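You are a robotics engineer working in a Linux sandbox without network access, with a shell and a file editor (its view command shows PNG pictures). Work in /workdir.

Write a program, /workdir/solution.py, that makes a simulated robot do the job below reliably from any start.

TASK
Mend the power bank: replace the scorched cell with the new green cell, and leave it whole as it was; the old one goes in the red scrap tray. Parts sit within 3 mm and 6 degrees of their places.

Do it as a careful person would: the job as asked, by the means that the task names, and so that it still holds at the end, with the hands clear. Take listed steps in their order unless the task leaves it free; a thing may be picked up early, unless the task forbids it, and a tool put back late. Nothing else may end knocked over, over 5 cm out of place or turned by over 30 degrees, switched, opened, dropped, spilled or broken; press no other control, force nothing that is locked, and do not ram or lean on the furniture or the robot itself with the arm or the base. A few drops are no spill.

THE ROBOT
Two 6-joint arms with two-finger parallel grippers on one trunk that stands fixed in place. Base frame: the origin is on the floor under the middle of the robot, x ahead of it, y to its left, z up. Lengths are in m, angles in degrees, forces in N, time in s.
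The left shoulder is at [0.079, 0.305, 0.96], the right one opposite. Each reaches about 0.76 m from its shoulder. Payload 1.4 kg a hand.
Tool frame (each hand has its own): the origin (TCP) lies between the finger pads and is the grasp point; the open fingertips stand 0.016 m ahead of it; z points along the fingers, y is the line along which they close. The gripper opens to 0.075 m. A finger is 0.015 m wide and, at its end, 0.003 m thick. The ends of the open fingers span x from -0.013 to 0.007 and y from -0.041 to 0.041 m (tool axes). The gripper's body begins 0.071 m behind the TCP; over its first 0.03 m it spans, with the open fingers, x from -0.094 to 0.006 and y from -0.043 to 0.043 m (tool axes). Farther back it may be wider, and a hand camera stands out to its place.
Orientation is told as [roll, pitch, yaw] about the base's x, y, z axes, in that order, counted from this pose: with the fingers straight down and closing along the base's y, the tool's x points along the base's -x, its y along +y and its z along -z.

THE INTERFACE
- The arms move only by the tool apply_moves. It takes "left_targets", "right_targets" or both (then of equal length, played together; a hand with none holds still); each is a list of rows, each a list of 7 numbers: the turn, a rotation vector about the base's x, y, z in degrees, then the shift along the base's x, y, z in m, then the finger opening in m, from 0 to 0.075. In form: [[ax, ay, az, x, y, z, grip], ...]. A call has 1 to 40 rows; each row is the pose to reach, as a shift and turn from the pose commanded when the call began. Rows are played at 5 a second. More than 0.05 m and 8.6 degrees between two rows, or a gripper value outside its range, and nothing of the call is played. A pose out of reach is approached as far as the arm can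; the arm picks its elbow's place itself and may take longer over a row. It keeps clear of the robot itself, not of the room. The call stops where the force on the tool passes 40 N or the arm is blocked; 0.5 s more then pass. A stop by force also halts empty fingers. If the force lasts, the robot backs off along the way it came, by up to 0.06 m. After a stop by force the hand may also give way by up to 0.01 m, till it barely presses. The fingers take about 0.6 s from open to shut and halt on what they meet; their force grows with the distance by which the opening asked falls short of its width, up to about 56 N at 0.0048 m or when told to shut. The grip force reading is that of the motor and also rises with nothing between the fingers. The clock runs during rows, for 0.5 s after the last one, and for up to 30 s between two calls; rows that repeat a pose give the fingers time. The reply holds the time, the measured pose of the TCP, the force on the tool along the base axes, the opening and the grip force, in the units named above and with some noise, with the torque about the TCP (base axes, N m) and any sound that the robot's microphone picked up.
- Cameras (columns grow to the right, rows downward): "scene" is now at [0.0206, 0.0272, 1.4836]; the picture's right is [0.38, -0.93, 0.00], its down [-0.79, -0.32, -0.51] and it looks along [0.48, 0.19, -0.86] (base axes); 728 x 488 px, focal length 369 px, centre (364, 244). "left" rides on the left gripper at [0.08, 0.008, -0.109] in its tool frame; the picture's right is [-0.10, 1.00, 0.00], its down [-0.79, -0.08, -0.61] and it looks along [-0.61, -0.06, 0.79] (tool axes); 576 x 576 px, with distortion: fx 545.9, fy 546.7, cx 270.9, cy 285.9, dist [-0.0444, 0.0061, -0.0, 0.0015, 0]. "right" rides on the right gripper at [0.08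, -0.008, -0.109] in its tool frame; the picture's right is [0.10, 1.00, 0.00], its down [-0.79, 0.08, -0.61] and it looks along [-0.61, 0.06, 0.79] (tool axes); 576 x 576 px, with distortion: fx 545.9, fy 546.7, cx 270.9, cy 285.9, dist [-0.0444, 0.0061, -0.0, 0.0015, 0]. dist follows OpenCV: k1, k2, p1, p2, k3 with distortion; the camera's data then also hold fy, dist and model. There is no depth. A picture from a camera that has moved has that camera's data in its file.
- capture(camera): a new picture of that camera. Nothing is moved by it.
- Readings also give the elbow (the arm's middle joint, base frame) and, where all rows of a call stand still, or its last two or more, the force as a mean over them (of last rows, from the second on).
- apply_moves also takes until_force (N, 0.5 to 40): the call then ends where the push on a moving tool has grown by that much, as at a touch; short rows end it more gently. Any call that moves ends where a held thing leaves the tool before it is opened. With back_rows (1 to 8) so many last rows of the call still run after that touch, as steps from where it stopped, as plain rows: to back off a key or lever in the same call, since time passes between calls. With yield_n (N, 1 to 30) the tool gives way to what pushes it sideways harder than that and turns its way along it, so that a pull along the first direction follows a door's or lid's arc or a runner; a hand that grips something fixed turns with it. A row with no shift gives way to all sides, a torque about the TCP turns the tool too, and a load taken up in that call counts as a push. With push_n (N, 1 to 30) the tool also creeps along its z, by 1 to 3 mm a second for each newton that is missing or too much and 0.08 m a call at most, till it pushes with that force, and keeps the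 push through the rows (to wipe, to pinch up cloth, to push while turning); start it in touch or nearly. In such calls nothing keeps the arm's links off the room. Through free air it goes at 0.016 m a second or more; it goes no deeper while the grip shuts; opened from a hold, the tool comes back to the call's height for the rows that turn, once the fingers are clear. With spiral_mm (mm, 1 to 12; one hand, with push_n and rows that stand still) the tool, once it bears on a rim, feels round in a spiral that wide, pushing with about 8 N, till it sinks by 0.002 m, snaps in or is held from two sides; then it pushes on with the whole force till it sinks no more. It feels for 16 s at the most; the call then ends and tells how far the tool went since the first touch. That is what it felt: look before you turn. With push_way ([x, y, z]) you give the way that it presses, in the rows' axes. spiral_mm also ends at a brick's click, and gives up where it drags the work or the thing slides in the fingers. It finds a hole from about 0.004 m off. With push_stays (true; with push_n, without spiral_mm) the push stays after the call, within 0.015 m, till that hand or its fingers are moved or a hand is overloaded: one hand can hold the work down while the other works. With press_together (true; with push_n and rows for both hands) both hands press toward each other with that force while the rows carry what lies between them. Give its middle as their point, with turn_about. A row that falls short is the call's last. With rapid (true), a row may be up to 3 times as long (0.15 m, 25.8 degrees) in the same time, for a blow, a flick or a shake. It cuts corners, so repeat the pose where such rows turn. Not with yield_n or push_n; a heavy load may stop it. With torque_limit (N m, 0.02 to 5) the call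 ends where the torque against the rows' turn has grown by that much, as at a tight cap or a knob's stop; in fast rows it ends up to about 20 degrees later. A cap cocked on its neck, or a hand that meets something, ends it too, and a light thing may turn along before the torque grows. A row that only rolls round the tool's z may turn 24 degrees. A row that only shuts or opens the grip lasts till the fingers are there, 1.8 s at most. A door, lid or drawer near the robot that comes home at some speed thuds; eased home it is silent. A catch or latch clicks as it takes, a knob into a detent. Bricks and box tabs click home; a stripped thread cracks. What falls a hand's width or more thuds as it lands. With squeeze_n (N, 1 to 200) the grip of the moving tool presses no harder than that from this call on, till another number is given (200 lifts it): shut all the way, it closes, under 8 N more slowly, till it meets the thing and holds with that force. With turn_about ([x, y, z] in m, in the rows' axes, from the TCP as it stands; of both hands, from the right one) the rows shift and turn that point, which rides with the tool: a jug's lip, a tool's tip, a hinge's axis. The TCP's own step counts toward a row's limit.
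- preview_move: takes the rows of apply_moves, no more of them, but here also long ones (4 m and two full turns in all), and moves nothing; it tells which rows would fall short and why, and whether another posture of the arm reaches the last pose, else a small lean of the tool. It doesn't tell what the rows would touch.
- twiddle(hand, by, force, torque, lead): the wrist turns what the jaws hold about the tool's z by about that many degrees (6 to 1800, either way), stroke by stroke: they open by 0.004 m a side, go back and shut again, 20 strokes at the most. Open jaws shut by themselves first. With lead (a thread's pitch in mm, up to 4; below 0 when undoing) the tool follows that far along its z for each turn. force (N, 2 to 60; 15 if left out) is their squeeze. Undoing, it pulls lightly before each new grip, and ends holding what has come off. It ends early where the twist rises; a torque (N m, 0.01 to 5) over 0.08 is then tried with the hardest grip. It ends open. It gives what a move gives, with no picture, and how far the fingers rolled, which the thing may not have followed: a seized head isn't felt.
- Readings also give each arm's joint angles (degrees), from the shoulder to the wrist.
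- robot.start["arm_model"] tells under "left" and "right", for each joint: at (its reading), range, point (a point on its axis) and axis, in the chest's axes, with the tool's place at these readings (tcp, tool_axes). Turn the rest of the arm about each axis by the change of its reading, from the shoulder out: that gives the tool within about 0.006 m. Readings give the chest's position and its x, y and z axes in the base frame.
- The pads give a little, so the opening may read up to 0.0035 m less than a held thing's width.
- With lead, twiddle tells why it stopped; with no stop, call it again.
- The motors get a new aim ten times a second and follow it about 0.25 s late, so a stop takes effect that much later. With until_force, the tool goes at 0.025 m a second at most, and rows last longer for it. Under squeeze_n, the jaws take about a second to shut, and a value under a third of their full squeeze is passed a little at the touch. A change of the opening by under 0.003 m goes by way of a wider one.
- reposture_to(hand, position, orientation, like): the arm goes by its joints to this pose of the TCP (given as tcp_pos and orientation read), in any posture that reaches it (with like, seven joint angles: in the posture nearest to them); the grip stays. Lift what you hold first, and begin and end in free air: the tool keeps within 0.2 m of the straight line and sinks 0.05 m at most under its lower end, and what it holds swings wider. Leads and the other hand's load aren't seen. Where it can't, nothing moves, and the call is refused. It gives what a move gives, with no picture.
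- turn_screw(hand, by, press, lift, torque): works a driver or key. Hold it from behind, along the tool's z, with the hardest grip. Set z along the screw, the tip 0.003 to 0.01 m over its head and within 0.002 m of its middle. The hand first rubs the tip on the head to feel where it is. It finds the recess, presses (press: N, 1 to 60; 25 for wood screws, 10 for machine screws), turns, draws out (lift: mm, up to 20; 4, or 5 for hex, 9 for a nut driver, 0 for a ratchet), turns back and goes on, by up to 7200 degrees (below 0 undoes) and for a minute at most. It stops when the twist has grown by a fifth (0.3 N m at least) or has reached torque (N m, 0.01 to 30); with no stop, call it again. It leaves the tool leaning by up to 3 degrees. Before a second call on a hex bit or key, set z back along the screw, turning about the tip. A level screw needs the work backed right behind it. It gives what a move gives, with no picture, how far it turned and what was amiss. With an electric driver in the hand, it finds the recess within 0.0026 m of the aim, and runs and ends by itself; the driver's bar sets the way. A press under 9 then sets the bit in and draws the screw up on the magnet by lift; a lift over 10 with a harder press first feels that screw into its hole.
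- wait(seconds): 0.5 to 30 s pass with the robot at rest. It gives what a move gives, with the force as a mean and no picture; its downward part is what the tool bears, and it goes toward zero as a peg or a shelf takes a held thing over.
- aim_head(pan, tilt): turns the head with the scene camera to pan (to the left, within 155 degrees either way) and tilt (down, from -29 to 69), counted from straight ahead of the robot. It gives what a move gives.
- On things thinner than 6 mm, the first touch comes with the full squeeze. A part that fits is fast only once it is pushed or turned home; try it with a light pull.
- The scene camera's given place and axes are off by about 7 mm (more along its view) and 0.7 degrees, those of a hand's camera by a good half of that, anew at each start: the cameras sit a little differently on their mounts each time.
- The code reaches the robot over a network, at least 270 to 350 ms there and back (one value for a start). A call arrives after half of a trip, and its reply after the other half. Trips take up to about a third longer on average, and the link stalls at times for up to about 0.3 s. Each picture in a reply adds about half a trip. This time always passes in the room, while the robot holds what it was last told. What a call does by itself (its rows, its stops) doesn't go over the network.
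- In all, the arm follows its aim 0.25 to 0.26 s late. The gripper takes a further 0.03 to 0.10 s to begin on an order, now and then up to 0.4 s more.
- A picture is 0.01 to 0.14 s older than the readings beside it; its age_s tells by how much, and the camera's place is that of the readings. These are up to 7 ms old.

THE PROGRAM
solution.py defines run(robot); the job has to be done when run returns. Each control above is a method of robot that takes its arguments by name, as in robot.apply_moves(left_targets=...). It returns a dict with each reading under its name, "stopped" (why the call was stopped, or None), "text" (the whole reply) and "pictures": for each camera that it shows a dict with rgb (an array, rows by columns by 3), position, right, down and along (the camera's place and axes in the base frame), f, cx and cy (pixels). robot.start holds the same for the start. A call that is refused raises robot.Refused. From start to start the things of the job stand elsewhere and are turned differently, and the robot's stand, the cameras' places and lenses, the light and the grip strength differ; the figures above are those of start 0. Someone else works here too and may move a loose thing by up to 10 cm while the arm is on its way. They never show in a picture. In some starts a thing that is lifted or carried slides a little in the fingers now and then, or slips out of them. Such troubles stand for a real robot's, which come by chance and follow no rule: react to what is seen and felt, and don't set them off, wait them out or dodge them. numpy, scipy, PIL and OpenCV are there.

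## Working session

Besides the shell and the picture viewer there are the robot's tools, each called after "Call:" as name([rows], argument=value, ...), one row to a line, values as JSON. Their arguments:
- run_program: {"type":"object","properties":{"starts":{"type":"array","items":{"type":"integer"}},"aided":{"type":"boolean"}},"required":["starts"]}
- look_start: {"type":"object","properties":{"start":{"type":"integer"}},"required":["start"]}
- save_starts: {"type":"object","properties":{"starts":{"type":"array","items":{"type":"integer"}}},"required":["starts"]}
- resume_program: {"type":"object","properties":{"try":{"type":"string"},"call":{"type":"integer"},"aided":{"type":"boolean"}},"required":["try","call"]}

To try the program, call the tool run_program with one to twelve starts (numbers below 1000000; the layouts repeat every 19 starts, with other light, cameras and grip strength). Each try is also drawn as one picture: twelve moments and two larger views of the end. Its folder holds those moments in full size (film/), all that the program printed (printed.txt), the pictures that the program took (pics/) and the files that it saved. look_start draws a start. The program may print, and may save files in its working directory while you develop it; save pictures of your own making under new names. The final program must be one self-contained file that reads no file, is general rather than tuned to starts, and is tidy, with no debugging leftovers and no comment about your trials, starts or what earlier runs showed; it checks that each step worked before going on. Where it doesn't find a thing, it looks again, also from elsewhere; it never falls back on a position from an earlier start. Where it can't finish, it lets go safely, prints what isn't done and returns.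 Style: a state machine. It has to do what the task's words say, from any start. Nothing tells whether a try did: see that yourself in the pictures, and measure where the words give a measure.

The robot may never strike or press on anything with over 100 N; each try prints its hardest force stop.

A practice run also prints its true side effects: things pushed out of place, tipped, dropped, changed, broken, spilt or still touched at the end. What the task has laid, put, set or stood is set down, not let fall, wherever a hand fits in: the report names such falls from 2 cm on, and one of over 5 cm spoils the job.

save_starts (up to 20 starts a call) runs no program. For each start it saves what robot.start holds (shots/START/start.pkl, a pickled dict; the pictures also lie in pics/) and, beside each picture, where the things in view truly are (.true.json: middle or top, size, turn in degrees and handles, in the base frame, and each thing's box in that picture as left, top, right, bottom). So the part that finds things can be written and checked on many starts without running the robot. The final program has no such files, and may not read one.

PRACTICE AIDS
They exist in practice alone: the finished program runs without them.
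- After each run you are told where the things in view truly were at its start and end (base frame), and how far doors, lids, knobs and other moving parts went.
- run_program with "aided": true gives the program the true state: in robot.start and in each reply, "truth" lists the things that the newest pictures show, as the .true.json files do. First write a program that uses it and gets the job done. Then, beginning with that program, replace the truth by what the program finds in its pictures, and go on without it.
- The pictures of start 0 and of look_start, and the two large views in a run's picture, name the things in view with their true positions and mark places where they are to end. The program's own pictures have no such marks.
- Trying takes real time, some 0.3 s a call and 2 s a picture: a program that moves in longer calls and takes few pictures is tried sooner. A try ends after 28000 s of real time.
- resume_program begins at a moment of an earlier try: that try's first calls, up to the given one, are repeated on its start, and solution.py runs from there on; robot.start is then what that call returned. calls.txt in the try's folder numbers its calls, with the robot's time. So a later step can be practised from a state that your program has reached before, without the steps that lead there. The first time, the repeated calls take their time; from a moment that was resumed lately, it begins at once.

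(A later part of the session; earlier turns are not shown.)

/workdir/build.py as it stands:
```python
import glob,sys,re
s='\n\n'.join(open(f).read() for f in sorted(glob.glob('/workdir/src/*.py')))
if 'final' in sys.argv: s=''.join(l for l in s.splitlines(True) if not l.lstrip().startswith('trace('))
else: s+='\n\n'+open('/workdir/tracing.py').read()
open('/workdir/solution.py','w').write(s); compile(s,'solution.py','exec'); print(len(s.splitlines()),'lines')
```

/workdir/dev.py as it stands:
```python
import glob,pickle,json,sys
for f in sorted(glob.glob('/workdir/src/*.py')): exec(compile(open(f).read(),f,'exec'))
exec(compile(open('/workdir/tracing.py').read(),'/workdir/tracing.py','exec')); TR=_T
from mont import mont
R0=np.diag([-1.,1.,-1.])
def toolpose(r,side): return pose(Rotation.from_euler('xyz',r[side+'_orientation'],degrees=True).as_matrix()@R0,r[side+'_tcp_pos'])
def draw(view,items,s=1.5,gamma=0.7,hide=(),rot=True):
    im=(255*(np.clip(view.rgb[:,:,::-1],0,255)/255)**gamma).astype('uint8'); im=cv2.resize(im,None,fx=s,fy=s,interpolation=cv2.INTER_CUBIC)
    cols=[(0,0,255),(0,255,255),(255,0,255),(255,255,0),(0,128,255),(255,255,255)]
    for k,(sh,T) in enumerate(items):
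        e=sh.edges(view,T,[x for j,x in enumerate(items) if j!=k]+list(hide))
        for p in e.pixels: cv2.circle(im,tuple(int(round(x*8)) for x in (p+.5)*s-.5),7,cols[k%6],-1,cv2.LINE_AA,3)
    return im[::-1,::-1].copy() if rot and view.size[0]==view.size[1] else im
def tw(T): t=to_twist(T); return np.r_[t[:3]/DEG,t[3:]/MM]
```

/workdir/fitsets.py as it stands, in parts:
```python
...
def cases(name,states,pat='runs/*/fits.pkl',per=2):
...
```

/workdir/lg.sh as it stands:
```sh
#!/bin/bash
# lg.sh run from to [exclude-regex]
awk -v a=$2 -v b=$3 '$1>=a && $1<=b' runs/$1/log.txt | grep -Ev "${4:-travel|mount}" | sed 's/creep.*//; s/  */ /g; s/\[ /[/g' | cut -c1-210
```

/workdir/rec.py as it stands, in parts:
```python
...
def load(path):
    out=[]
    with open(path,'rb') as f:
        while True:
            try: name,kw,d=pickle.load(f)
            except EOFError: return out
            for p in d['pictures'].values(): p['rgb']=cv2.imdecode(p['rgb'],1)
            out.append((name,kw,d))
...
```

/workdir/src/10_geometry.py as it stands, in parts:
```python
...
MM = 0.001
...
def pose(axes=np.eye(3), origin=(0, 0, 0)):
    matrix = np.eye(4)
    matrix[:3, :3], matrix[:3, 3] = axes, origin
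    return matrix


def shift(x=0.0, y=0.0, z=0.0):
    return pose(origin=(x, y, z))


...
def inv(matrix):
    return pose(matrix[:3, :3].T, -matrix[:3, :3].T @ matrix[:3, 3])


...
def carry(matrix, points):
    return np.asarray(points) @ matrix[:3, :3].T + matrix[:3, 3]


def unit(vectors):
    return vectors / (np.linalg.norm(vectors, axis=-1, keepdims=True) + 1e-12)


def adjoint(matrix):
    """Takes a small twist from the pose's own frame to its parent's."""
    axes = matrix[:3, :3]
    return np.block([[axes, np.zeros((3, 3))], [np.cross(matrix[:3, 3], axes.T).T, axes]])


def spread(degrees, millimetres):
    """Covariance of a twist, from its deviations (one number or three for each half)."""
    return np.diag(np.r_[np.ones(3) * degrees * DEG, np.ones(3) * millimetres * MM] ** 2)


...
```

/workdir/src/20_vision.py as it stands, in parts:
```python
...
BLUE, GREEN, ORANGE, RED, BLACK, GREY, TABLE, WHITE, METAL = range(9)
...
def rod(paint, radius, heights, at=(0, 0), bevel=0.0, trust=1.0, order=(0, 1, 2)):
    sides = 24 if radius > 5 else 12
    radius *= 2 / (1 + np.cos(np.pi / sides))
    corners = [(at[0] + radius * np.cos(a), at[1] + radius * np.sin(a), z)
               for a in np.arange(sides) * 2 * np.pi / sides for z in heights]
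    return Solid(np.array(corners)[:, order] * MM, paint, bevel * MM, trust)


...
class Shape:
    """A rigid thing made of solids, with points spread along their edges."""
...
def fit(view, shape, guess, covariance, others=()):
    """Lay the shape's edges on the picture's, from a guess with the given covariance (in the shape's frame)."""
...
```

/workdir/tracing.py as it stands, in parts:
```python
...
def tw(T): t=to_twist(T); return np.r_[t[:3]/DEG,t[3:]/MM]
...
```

```bash
cd /workdir && export OMP_NUM_THREADS=1 OPENBLAS_NUM_THREADS=1 && cat > t3.py <<'EOF'
from fitsets import *
C=list(cases('new cell',('approach','lift','line_up'),per={'approach':2,'lift':1,'line_up':2}))
def model(r,b,btn,cr): return Shape(rod(GREEN,r,(0,65),bevel=b),rod(WHITE,7,(65,65.05)),rod(METAL,btn,(65,65.2)),creases=cr)
M=[(9.1,1,3.3,.3),(8.95,1.7,3.6,.3),(8.95,1.7,3.6,0),(9,1.5,3.6,0),(8.9,1.5,3.6,0)]
S=[model(*m) for m in M]
for d in C:
    out=[]
    for sh in S:
        g=pose(d['guess'][:3,:3] if d['kind']=='hold' else np.eye(3),d['true'])@shift(z=-.0325); A=adjoint(shift(z=.055)); P=inv(d['camera'])@g
        f=fit(d['view'],sh,P,A@spread(1,3)@A.T,d['others'])
        e=carry(f.pose,.0325*Z)-carry(P,.0325*Z); ray=unit(carry(P,.0325*Z))
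        out.append(f"{f.match:.2f} d{e@ray/MM:5.1f} l{np.linalg.norm(e-ray*(e@ray))/MM:4.1f} t{np.linalg.norm(tw(inv(P)@f.pose)[:2]):4.1f}")
    print(d['run'][4:],d['n'],d['state'][:4],'|'.join(out))
EOF
python t3.py
```

```text
start0 111 appr 0.74 d  3.0 l 0.7 t 0.4|0.73 d  1.1 l 0.7 t 0.4|0.75 d  1.1 l 0.7 t 0.4|0.77 d  1.6 l 0.7 t 0.3|0.75 d  0.6 l 0.7 t 0.5
start0 113 appr 0.68 d  2.3 l 0.8 t 0.2|0.71 d -0.2 l 0.7 t 0.3|0.71 d -0.2 l 0.7 t 0.3|0.71 d  0.6 l 0.7 t 0.3|0.73 d -0.8 l 0.7 t 0.5
start0 117 lift 0.66 d  2.4 l 1.0 t 0.3|0.70 d -0.8 l 1.0 t 0.7|0.72 d -0.9 l 1.0 t 0.7|0.72 d -0.2 l 1.0 t 0.6|0.73 d -1.3 l 1.0 t 0.9
start0 119 line 0.72 d  4.0 l 0.3 t 0.4|0.79 d  1.7 l 0.4 t 0.3|0.79 d  1.6 l 0.4 t 0.3|0.79 d  2.2 l 0.3 t 0.3|0.79 d  1.0 l 0.3 t 0.2
start0 129 line 0.66 d  2.7 l 0.7 t 0.5|0.72 d  0.2 l 0.6 t 1.3|0.73 d -0.3 l 0.7 t 1.2|0.76 d  0.6 l 0.6 t 1.4|0.73 d -0.2 l 0.6 t 1.2
start1 113 appr 0.78 d  1.4 l 0.6 t 0.6|0.77 d -0.0 l 0.7 t 0.5|0.77 d -0.0 l 0.7 t 0.5|0.78 d  0.5 l 0.7 t 0.5|0.78 d  0.2 l 0.7 t 0.5
start1 115 appr 0.75 d  3.7 l 1.0 t 0.7|0.76 d  1.6 l 1.1 t 0.5|0.76 d  1.6 l 1.1 t 0.5|0.76 d  2.2 l 1.1 t 0.5|0.75 d  1.3 l 1.1 t 0.5
start1 120 lift 0.75 d  2.7 l 0.6 t 0.7|0.76 d  0.4 l 0.7 t 0.4|0.77 d  1.1 l 1.1 t 1.2|0.76 d  1.5 l 1.1 t 1.1|0.76 d -0.0 l 0.7 t 0.5
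start1 122 line 0.75 d  0.5 l 0.4 t 0.6|0.73 d  0.8 l 0.6 t 0.5|0.73 d  0.9 l 0.6 t 0.5|0.77 d -0.2 l 0.4 t 0.5|0.77 d  1.5 l 0.8 t 0.9
start1 129 line 0.63 d  0.3 l 0.5 t 0.7|0.64 d -1.6 l 0.1 t 0.4|0.64 d -1.6 l 0.1 t 0.4|0.68 d -1.1 l 0.2 t 0.3|0.68 d -2.0 l 0.1 t 0.4
start15 105 appr 0.80 d  2.7 l 0.2 t 0.2|0.81 d  0.8 l 0.2 t 0.2|0.81 d  0.8 l 0.2 t 0.2|0.82 d  4.3 l 0.9 t 1.9|0.81 d  0.4 l 0.2 t 0.3
start15 107 appr 0.81 d  3.9 l 0.8 t 1.2|0.73 d  0.3 l 0.1 t 0.5|0.73 d  0.3 l 0.1 t 0.5|0.74 d  0.7 l 0.1 t 0.5|0.73 d -0.0 l 0.1 t 0.6
start15 114 lift 0.78 d  1.7 l 2.0 t 0.8|0.82 d  0.5 l 1.8 t 0.8|0.82 d  0.5 l 1.8 t 0.8|0.82 d  0.9 l 1.8 t 0.8|0.83 d  0.2 l 1.8 t 0.9
start15 116 line 0.76 d  1.6 l 0.6 t 0.7|0.77 d  0.4 l 0.4 t 0.9|0.78 d  0.4 l 0.4 t 1.0|0.78 d  0.9 l 0.5 t 1.0|0.77 d  0.2 l 0.4 t 0.7
start15 127 line 0.57 d -0.3 l 0.4 t 0.3|0.59 d -1.0 l 0.5 t 0.6|0.59 d -1.1 l 0.5 t 0.5|0.62 d -0.6 l 0.5 t 0.7|0.59 d -1.7 l 0.6 t 0.6
start17 100 appr 0.70 d  1.4 l 0.4 t 0.9|0.76 d  0.2 l 0.6 t 0.7|0.78 d  0.1 l 0.6 t 0.7|0.78 d  0.5 l 0.5 t 0.7|0.78 d  0.0 l 0.6 t 0.7
start17 102 appr 0.69 d  5.6 l 0.7 t 1.7|0.73 d  3.9 l 0.5 t 1.7|0.75 d  3.9 l 0.5 t 1.8|0.74 d  3.5 l 0.3 t 0.8|0.74 d  2.5 l 0.3 t 0.8
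start17 108 lift 0.68 d  1.2 l 1.3 t 0.4|0.73 d -1.9 l 1.3 t 0.7|0.75 d -2.0 l 1.3 t 0.8|0.74 d -1.4 l 1.3 t 0.8|0.75 d -2.3 l 1.3 t 0.9
start17 110 line 0.67 d  2.3 l 0.3 t 0.4|0.72 d -0.1 l 0.4 t 0.3|0.74 d -0.1 l 0.4 t 0.3|0.74 d  0.5 l 0.4 t 0.2|0.75 d -0.7 l 0.4 t 0.5
start17 115 line 0.62 d -2.4 l 0.5 t 0.9|0.69 d -3.1 l 0.5 t 0.6|0.72 d -3.1 l 0.5 t 0.6|0.73 d -2.5 l 0.4 t 0.7|0.71 d -3.8 l 0.6 t 0.5
start3 102 appr 0.81 d  2.4 l 1.0 t 0.6|0.85 d  0.3 l 1.1 t 0.5|0.85 d  0.2 l 1.1 t 0.6|0.86 d  1.0 l 1.1 t 0.5|0.86 d -0.1 l 1.1 t 0.6
start3 104 appr 0.79 d  2.9 l 0.9 t 0.6|0.83 d  0.6 l 1.0 t 0.7|0.83 d  0.4 l 1.0 t 0.6|0.83 d  1.7 l 1.0 t 2.0|0.83 d  0.5 l 1.0 t 2.2
start3 109 lift 0.73 d  1.2 l 0.3 t 0.6|0.80 d -0.8 l 0.4 t 0.5|0.81 d -0.9 l 0.4 t 0.6|0.80 d -0.4 l 0.3 t 0.5|0.81 d -1.4 l 0.3 t 0.7
start3 111 line 0.76 d  2.4 l 0.8 t 0.5|0.81 d  0.2 l 0.8 t 0.6|0.84 d  0.2 l 0.8 t 0.6|0.84 d  0.8 l 0.8 t 0.5|0.83 d -0.1 l 0.8 t 0.7
start3 115 line 0.72 d -0.8 l 0.5 t 0.8|0.77 d  1.3 l 0.7 t 0.9|0.82 d  1.2 l 0.7 t 0.9|0.82 d -0.5 l 0.8 t 0.4|0.82 d  0.8 l 0.8 t 0.9
start5 109 appr 0.76 d  3.6 l 0.2 t 0.8|0.84 d  4.0 l 0.4 t 1.8|0.86 d  4.0 l 0.4 t 1.8|0.84 d  4.2 l 0.4 t 1.8|0.85 d  3.3 l 0.3 t 1.7
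start5 111 appr 0.75 d  4.3 l 0.1 t 0.8|0.81 d  3.2 l 0.2 t 0.5|0.82 d  3.1 l 0.2 t 0.6|0.83 d  3.1 l 0.1 t 0.7|0.83 d  2.9 l 0.2 t 0.7
start5 119 lift 0.69 d  1.5 l 1.1 t 0.1|0.73 d -0.4 l 1.3 t 0.1|0.74 d -0.5 l 1.3 t 0.1|0.74 d -0.2 l 1.2 t 0.1|0.75 d -0.7 l 1.3 t 0.1
start5 121 line 0.78 d  1.7 l 0.2 t 0.1|0.79 d -1.0 l 0.1 t 0.5|0.81 d -1.0 l 0.1 t 0.5|0.81 d -0.1 l 0.1 t 0.3|0.82 d -1.3 l 0.2 t 0.6
start5 133 line 0.71 d  2.3 l 1.1 t 2.1|0.79 d  1.5 l 0.8 t 1.7|0.81 d  1.4 l 0.8 t 1.8|0.81 d  2.0 l 0.8 t 1.7|0.83 d  1.0 l 0.7 t 1.6
start6 103 appr 0.75 d  3.1 l 0.7 t 0.4|0.80 d  1.2 l 0.8 t 0.4|0.82 d  1.2 l 0.8 t 0.4|0.82 d  1.8 l 0.8 t 0.4|0.83 d  0.8 l 0.8 t 0.4
start6 105 appr 0.70 d  3.8 l 0.8 t 0.3|0.71 d  1.8 l 0.9 t 0.3|0.73 d  1.8 l 0.9 t 0.3|0.73 d  2.3 l 0.9 t 0.3|0.73 d  1.4 l 0.9 t 0.3
start6 116 lift 0.69 d  2.9 l 2.2 t 0.3|0.74 d  0.3 l 2.2 t 0.5|0.76 d  0.2 l 2.2 t 0.6|0.76 d  0.8 l 2.2 t 0.5|0.77 d -0.3 l 2.2 t 0.7
start6 118 line 0.75 d  2.6 l 0.4 t 0.1|0.80 d  0.2 l 0.4 t 0.2|0.82 d  0.2 l 0.4 t 0.2|0.82 d  0.6 l 0.4 t 0.2|0.83 d -0.5 l 0.4 t 0.5
start6 125 line 0.62 d  2.6 l 0.6 t 0.3|0.70 d  1.9 l 0.7 t 0.8|0.73 d  1.8 l 0.7 t 0.8|0.74 d  2.1 l 0.7 t 0.9|0.74 d -0.8 l 0.5 t 0.5
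start7 97 appr 0.75 d  0.6 l 0.6 t 1.0|0.77 d -0.4 l 0.5 t 0.7|0.79 d -0.4 l 0.4 t 0.7|0.78 d -0.1 l 0.5 t 0.8|0.78 d -0.3 l 0.5 t 0.7
start7 101 appr 0.68 d  2.6 l 0.6 t 0.9|0.74 d  1.2 l 0.5 t 0.8|0.76 d  1.1 l 0.5 t 0.8|0.74 d  1.3 l 0.5 t 0.8|0.77 d  4.0 l 0.9 t 0.6
start7 106 lift 0.72 d  0.4 l 0.6 t 0.7|0.79 d -0.8 l 0.6 t 0.7|0.82 d -0.9 l 0.6 t 0.7|0.81 d -0.7 l 0.6 t 0.7|0.81 d -1.0 l 0.6 t 0.7
start7 108 line 0.72 d  3.3 l 0.8 t 0.8|0.79 d  0.6 l 0.9 t 0.5|0.80 d  0.5 l 0.9 t 0.4|0.79 d  1.0 l 0.8 t 0.4|0.81 d  0.2 l 0.9 t 0.3
start7 115 line 0.65 d  3.4 l 0.3 t 0.3|0.78 d  0.8 l 0.3 t 1.3|0.80 d  0.8 l 0.3 t 1.3|0.78 d  1.5 l 0.3 t 1.1|0.80 d  0.4 l 0.3 t 1.2
```

```bash
cd /workdir && grep -l spiral_mm runs/*/solution.py *.py old/* 2>/dev/null; grep -l push_n runs/00*/solution.py explib*.py; grep -n "push_n" explib*.py runs/00[2-6]*/solution.py | head; ./lg.sh 010_start5 118 160 | head -70
```

```text
runs/007_start19/solution.py
runs/007_start20/solution.py
runs/007_start21/solution.py
runs/007_start22/solution.py
runs/007_start23/solution.py
runs/007_start24/solution.py
runs/007_start25/solution.py
runs/007_start26/solution.py
runs/007_start27/solution.py
runs/007_start28/solution.py
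runs/008_start29/solution.py
runs/008_start30/solution.py
runs/008_start31/solution.py
runs/008_start32/solution.py
runs/008_start33/solution.py
runs/008_start34/solution.py
runs/008_start35/solution.py
runs/008_start36/solution.py
runs/008_start37/solution.py
runs/009_start0/solution.py
 118 mv r 8 t 265.7 [143.8 -0.4 79. ] F [0.2, 0.3, -0.2] gap 17.0 31.4 
 119 hold new cell 0.69 [0.04 0.36 0.01 0.04 0.22 -0.47] 0.7 [-0.01 0.28 -0.02 0.23 0.16 -0.73] mid [139.26 -0.63 47.87] TRUE [140. -1. 50.] yaw 64.0 tilt 0
 119 vise 0.8 105 corr [-0.07 0.02 0.01 -0.46 -0.56 -0.47] 
 119 == line_up new cell in the power bank cpu 32
 120 mv r 23 t 272.6 [15.1 -29. 173.8] F [1.5, 1.4, 0.2] gap 17.0 32.3 
 121 hold new cell 0.78 [-0.05 0.1 0.08 0.09 -0.04 -0.18] 0.78 [0. 0.03 0.25 0.22 -0.04 -0.35] mid [11.46 -29.18 142.73] TRUE [13. -29. 144.] yaw 64.0 tilt 1
 121 vise 0.84 218 corr [-0.12 -0.04 -0.11 0.54 -0.23 -0.32] 
 122 mv r 5 t 275.3 [15.1 1.4 173.1] F [-0.9, -0.9, -0.6] gap 17.0 31.9 
 123 mv r 2 t 276.6 [15. 1. 173.] F [-1.0, -0.9, -0.5] gap 17.0 31.9 
 124 mv r 2 t 277.9 [15. 0.9 171.3] F [-1.0, -1.7, -0.2] gap 17.0 32.4 
 125 mv r 16 t 282.0 [14.4 0.5 112.8] F [0.8, 0.1, -0.1] gap 17.0 31.8 
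 126 mv r 2 t 283.3 [14.7 -0.7 110.8] F [-1.4, -0.2, -0.4] gap 17.0 32.0 
 127 mv r 2 t 284.6 [13.8 -0.9 111. ] F [-2.3, -2.3, -1.1] gap 17.0 31.4 
 128 mv r 2 t 285.9 [14. 0.3 112.5] F [-0.3, -0.6, -1.0] gap 17.0 32.1 
 129 mv r 2 t 287.1 [15.1 0.7 112.8] F [1.5, -0.1, -0.6] gap 17.0 31.8 
 130 mv r 2 t 288.4 [15.9 0.8 111.9] F [-0.8, 0.1, -0.1] gap 17.0 32.4 
 131 mv r 2 t 289.7 [14.4 -1.1 111. ] F [-1.4, -0.3, -0.2] gap 17.0 32.0 
 132 mv r 2 t 290.9 [14. 0.1 110. ] F [0.2, 0.1, -0.4] gap 17.0 31.8 
 133 hold new cell 0.69 [-0.58 -0.14 0.11 -0.22 -0.01 0.24] 0.68 [-0.86 -4. 0.17 0.7 -0.16 -1.35] mid [9.44 -0.41 78.86] TRUE [12. 0. 81.] yaw 64.0 tilt 0
 133 vise 0.77 309 corr [0.02 0.05 -0.08 0.16 0.24 -0.13] 
 133 lined [-0.58 0.16 -0.02 -1.08 -0.59 25.6 ]
 134 mv r 2 t 293.1 [15.5 0.3 111.4] F [1.4, 1.4, -0.1] gap 17.0 32.0 
 135 mv r 2 t 294.4 [15.2 0. 111.6] F [2.2, 1.5, 0.1] gap 17.0 32.1 
 136 hold new cell 0.69 [-0.12 -0.17 -0.01 -0.18 -0.03 0.26] 0.7 [-0.35 -3.98 0.07 0.62 -0.11 -1.15] mid [10.46 -0.08 80.2 ] TRUE [13. 1. 82.] yaw 64.0 tilt 1
 136 vise 0.72 313 corr [-0.07 0.07 -0.06 0.16 0.19 -0.51] 
 136 lined [-0.02 0.18 0.16 -0.08 -0.04 26.85]
 136 == insert new cell in the power bank cpu 34
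 137 mv r 6 t 297.4 [15.5 0.5 107. ] F [0.2, 0.9, 0.7] gap 17.0 31.8 
 137 insert 20.6 [0.27 0.19 0.19 0.14 0.68 22.41]
 138 mv r 7 t 299.7 [14.7 1.4 105.9] F [-0.6, 0.4, 3.6] gap 17.0 31.8 
 138 insert 13.73 [0.55 0.31 0.21 -0.86 1.91 21.35]
 139 mv r 14 t 303.4 [14.9 1.7 105.6] F [-2.1, -1.6, 0.8] gap 17.0 31.8 
 139 wiggle 1 [0.56 0.19 -0.16 -0.5 2.25 21.03]
 140 mv r 14 t 307.1 [13.5 2.7 106. ] F [2.7, 1.3, 0.8] gap 17.0 32.1 
 140 wiggle 1.8 [0.64 0.51 0.11 -2.3 3.29 21.52]
 141 mv r 14 t 310.9 [13. 2.2 105.5] F [-2.0, -1.6, 0.7] gap 17.0 31.8 
 141 wiggle 2.6 [0.72 0.8 0.02 -3.04 2.9 21.04]
 142 mv r 14 t 314.6 [13.8 2.7 105.4] F [-5.9, -3.4, 0.1] gap 17.0 31.6 
 142 wiggle 3.4 [1.02 0.62 0.09 -2.07 3.71 20.88]
 142 == recover new cell in the power bank cpu 34
 143 mv r 19 t 319.3 [13.4 4.4 179.3] F [3.6, 3.2, 1.0] gap 17.0 31.4 
 143 == line_up new cell in the power bank cpu 34
 144 mv r 11 t 322.5 [15.5 -28.2 178. ] F [2.4, 1.1, -0.4] gap 17.0 31.5 
 145 hold new cell 0.75 [0.47 0.34 -0.14 0.17 0.03 -0.18] 0.75 [0.51 0.31 -0.17 0.32 0.03 -0.39] mid [11.3 -28.08 146.69] TRUE [13. -28. 149.] yaw 64.0 tilt 1
 145 vise 0.84 206 corr [-0.04 -0.02 -0.07 0.42 0.05 -0.01] 
 146 mv r 5 t 325.3 [15.3 1.2 172.9] F [-1.5, -0.9, -1.5] gap 17.0 32.2 
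 147 mv r 2 t 326.6 [16.3 0.8 171.1] F [-2.0, -0.1, -1.2] gap 17.0 31.7 
 148 mv r 2 t 327.9 [15. 0.8 170.3] F [-2.2, -1.2, -0.3] gap 17.0 31.5 
 149 mv r 16 t 332.0 [14.8 -0.2 112.9] F [0.0, -0.7, -0.2] gap 17.0 31.8 
 150 mv r 2 t 333.3 [14.7 -0.2 112.5] F [-0.4, -1.2, -0.6] gap 17.0 31.8 
 151 hold new cell 0.73 [-0.41 -0.22 0.08 -0.17 -0.02 0.12] 0.74 [-0.48 -0.76 0.11 -0.48 0. 0.54] mid [9.82 -0.52 81.2 ] TRUE [12. 0. 84.] yaw 64.0 tilt 0
 151 vise 0.73 307 corr [-0.01 0.01 0.02 -0.1 -0.01 0.18] 
 151 lined [-0.35 0.34 0.1 -0.92 -0.73 28.06]
 152 mv r 2 t 335.5 [15.2 0.2 112.6] F [0.3, 0.8, -0.4] gap 17.0 32.4 
 153 hold new cell 0.72 [0.04 -0.23 -0.03 -0.06 0.03 0.07] 0.75 [0.02 -0.66 0.01 -0.24 0.06 0.33] mid [10.52 0.08 81.21] TRUE [13. 1. 84.] yaw 63.0 tilt 1
 153 vise 0.71 309 corr [-0.05 0.11 0.02 0.05 0.02 0. ] 
 153 lined [-0. -0.02 -0.44 0.03 0.07 28.02]
 153 == insert new cell in the power bank cpu 36
 154 mv r 6 t 338.5 [15.1 -0. 106.3] F [-0.7, 0.2, 1.9] gap 17.0 32.3 
 154 insert 20.6 [0.09 0.1 -0.07 -0.25 -0.05 21.74]
 155 mv r 7 t 340.8 [15.2 0.1 106. ] F [1.5, 0.8, 3.9] gap 17.0 31.4 
 155 insert 13.73 [0.19 0.11 -0.07 -0.13 0.14 21.42]
 156 mv r 14 t 344.5 [15.3 0.5 105.4] F [-4.6, -2.9, 1.5] gap 17.0 31.7 
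 156 wiggle 1 [0.19 0.01 -0.1 0.07 0.53 20.81]
 157 mv r 14 t 348.3 [15.4 0.4 105.7] F [-0.3, -1.1, 3.1] gap 17.0 32.0 
 157 wiggle 1.8 [0.57 0.21 -0.29 -0.08 0.9 21.17]
 158 mv r 14 t 352.0 [14.5 0.2 105.7] F [-2.2, -1.7, 2.0] gap 17.0 31.8 
 158 wiggle 2.6 [0.46 0.41 -0.17 -1.18 0.58 21.19]
 159 mv r 14 t 355.7 [13.4 0.1 105.5] F [-2.3, -1.7, 1.0] gap 17.0 31.7 
 159 wiggle 3.4 [0.44 0.81 -0.21 -2.74 0.45 21.02]
```

```bash
cd /workdir && ./lg.sh 010_start16 15 30; cat runs/010_start16/printed.txt; python - <<'EOF'
from rec import *
L=load('runs/010_start16/rec.pkl')
print(L[22][2]['text'][:1500]); print(len(L[22][1]['left_targets']))
EOF
```

```text
 15 mv l 3 t 38.3 [-4.6 -0.7 105.7] F [-1.5, 0.1, 0.2] gap 52.0 0.1 
 16 mv l 2 t 39.5 [-4.1 1.1 105.8] F [0.7, 1.0, 0.3] gap 52.0 0.1 
 17 mv l 2 t 40.7 [-5.5 -0.6 104.3] F [-0.7, 0.6, 0.8] gap 52.0 0.1 
 18 mv l 2 t 41.9 [-5.1 -0.5 104.4] F [-0.6, 0.6, -0.5] gap 52.0 0.0 
 18 == grasp cover on the table cpu 7
 19 mv l 5 t 44.5 [-4.8 -0.5 104.4] F [-0.1, 0.0, 0.1] gap 29.5 31.0 
 19 == lift cover on the table cpu 7
 20 mv l 32 t 51.8 [-4.8 -0.7 194.2] F [-0.2, 0.3, -0.9] gap 29.5 31.7 heard: pop
 21 hold cover 0.8 [-0.03 0.01 0.02 -0.31 0.1 -0.1 ] 0.8 [-0.03 0. 0.01 -0.31 0.1 -0.1 ] mid [0.23 -0.61 167.06] TRUE [-0.71 -0.71 166. ] yaw 0.0 tilt 0
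 21 vise 0.74 17 corr [-0. 0.14 -0.02 -0.33 -0.04 -0.26] 
 21 == carry_over cover on the table cpu 8
 22 mv l 25 t 59.3 [-138.7 118.1 101.4] F [0.3, 0.4, -0.6] gap 0.0 7.6 stopped in row 25 (left hand): the held thing left the tool; the commanded pose is now the measured one heard: thud
 22 == recover cover on the table cpu 9
 23 mv l 2 t 60.5 [-139.3 118.5 101.4] F [0.4, -0.3, -0.6] gap 0.0 7.6 
 24 mv l 5 t 62.7 [-139.3 118.5 101.4] F [0.1, 0.1, -0.2] gap 52.1 0.2 
 25 mv l 8 t 65.2 [-165.5 119.1 145.2] F [3.8, 3.0, 0.5] gap 52.1 0.0 
 25 == next_step cover on the table cpu 9
 25 == search cover on the table cpu 9
 26 mv l 21 t 70.4 [-345. -52.8 283.3] F [0.4, 0.5, -0.5] gap 52.1 0.1 
 28 head vise 0.7 89.1
 28 measure cover True 0.94 20 [0.02 -0.42 0.02 -1.42 0.1 -1.24] mid [-49.91 85.3 14.94] TRUE [-50.91 84.85 15. ] yaw 0.0 tilt 90
 28 == choose cover on the table cpu 10
 28 == recover cover on the table cpu 11
 28 == next_step cover on the table cpu 11
 28 == choose cover on the table cpu 11
 28 == recover cover on the table cpu 12
 28 == next_step cover on the table cpu 12
 28 == choose cover on the table cpu 12
 28 == recover cover on the table cpu 13
 28 == next_step cover on the table cpu 13
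 28 == choose cover on the table cpu 13
 28 == give_up cover on the table cpu 15
 28 == report cover on the table cpu 15
carry_over: the left arm was stopped: stopped in row 25 (left hand): the held thing left the tool; the commanded pose is now the measured one
choose: neither hand can put the cover on the table
choose: neither hand can put the cover on the table
choose: neither hand can put the cover on the table
choose: neither hand can put the cover on the table
Not done: putting the cover on the table.
Not done: putting the charging board on the table.
Not done: putting the contact bridge on the table.
Not done: putting the scorched cell in the scrap tray.
Not done: putting the new cell in the power bank.
Not done: putting the contact bridge in the power bank.
Not done: putting the charging board in the power bank.
Not done: putting the cover in the power bank.
clock: 59.3
left_tcp_pos: [0.4881, 0.4298, 0.8316]
left_orientation: [0.6, -15.7, -45.5]
left_ft_force: [0.3, 0.4, -0.6]
left_ft_torque: [0.02, -0.03, 0.01]
left_finger_gap: 0.0
left_grip_force: 7.6
left_joint angles: [-17.1, 41.5, 0.0, 80.9, 49.6, 76.4, -61.5]
left_elbow: [0.2471, 0.3569, 1.158]
right_tcp_pos: [0.2823, -0.2993, 1.0109]
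right_orientation: [-0.5, -7.9, 0.5]
right_ft_force: [0.0, -0.3, 0.2]
right_ft_torque: [0.02, 0.04, 0.0]
right_finger_gap: 0.075
right_grip_force: 0.0
right_joint angles: [0.5, -8.1, 0.0, 104.1, 76.0, 90.5, 0.0]
right_elbow: [0.0431, -0.3, 1.221]
left joints allow a turn about the tool's z of: [50.0, -190.0]
chest position: [-0.0001, -0.0, 0.96]
chest axes: [[1.0, 0.0, 0.0], [0.0, 1.0, 0.0], [0.0, 0.0, 1.0]]
head pan, tilt: [25.0, 57.1]
heard: thud
stopped in row 25 (left hand): the held thing left the tool; the commanded pose is now the measured one
25
```

```bash
cd /workdir && cat > tr.py <<'EOF'
# print how the truth of things changes through a run
import sys; from rec import *
L=load(f'runs/{sys.argv[1]}/rec.pkl'); last={}
for n,(name,kw,d) in enumerate(L):
    for t in d.get('truth') or []:
        if 'centre' in t and sys.argv[2] in t['name']:
            k=(tuple(t['centre']),t['yaw'],t['tilt'])
            if k!=last.get(t['name']): print(); print(t['name'],k,end=' ')
            print(n,end=' '); last[t['name']]=k
print()
EOF
python tr.py 010_start6 bridge; grep "==" runs/010_start6/log.txt | awk '{print $1,$3,$4}' | tr '\n' ';' | cut -c1-2500
```

```text
orange contact bridge ((0.431, 0.247, 0.82), -45.0, 0) 26 27 28 29 30 31 32 35 36 37 38 39 40 41 42 52 53 54 55 56 57 58 
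orange contact bridge ((0.432, 0.248, 0.821), -45.0, 0) 59 
orange contact bridge ((0.43, 0.248, 0.852), -45.0, 0) 60 61 
orange contact bridge ((0.315, 0.137, 0.755), -45.0, 0) 62 63 
orange contact bridge ((0.312, 0.14, 0.74), -45.0, 1) 64 
orange contact bridge ((0.314, 0.139, 0.74), -45.0, 1) 65 
orange contact bridge ((0.316, 0.138, 0.742), -45.0, 1) 66 
orange contact bridge ((0.315, 0.139, 0.742), -45.0, 1) 67 
orange contact bridge ((0.315, 0.139, 0.736), -45.0, 1) 68 
orange contact bridge ((0.315, 0.138, 0.735), -45.0, 1) 69 70 71 
orange contact bridge ((0.315, 0.138, 0.734), -45.0, 0) 72 73 74 75 79 80 81 82 83 84 85 86 87 88 89 90 91 92 93 94 95 96 97 98 99 100 101 102 103 104 105 106 107 108 109 110 111 112 113 114 115 116 117 118 119 120 121 122 123 124 125 126 127 128 129 130 131 132 133 134 135 136 137 138 139 140 141 142 143 144 145 146 147 148 149 150 151 152 153 154 155 
orange contact bridge ((0.279, 0.177, 0.735), -45.0, 0) 156 
orange contact bridge ((0.249, 0.21, 0.734), -46.0, 0) 157 158 159 
0 find_bank None;0 survey None;4 next_step None;4 choose cover;4 calibrate cover;10 choose cover;10 approach cover;21 grasp cover;22 lift cover;24 carry_over cover;26 set_down cover;29 release cover;32 verify cover;33 next_step cover;33 choose charging;33 approach charging;38 grasp charging;39 lift charging;41 carry_over charging;43 set_down charging;48 release charging;51 verify charging;52 next_step charging;52 choose contact;52 approach contact;58 grasp contact;59 lift contact;61 carry_over contact;63 set_down contact;70 release contact;73 verify contact;74 next_step contact;74 find_scorched scorched;76 next_step scorched;76 search scorched;79 choose scorched;79 approach scorched;88 grasp scorched;89 lift scorched;91 carry_over scorched;93 set_down scorched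;97 release scorched;100 verify scorched;101 next_step scorched;101 choose new;101 approach new;113 grasp new;114 lift new;116 line_up new;130 insert new;136 recover new;137 line_up new;146 insert new;150 press new;151 release new;154 verify new;155 next_step new;155 choose contact;155 approach contact;159 recover contact;159 next_step contact;159 choose contact;159 recover contact;159 next_step contact;159 choose contact;159 recover contact;159 next_step contact;159 choose contact;159 recover contact;159 next_step contact;159 choose contact;159 give_up contact;159 report contact;
```

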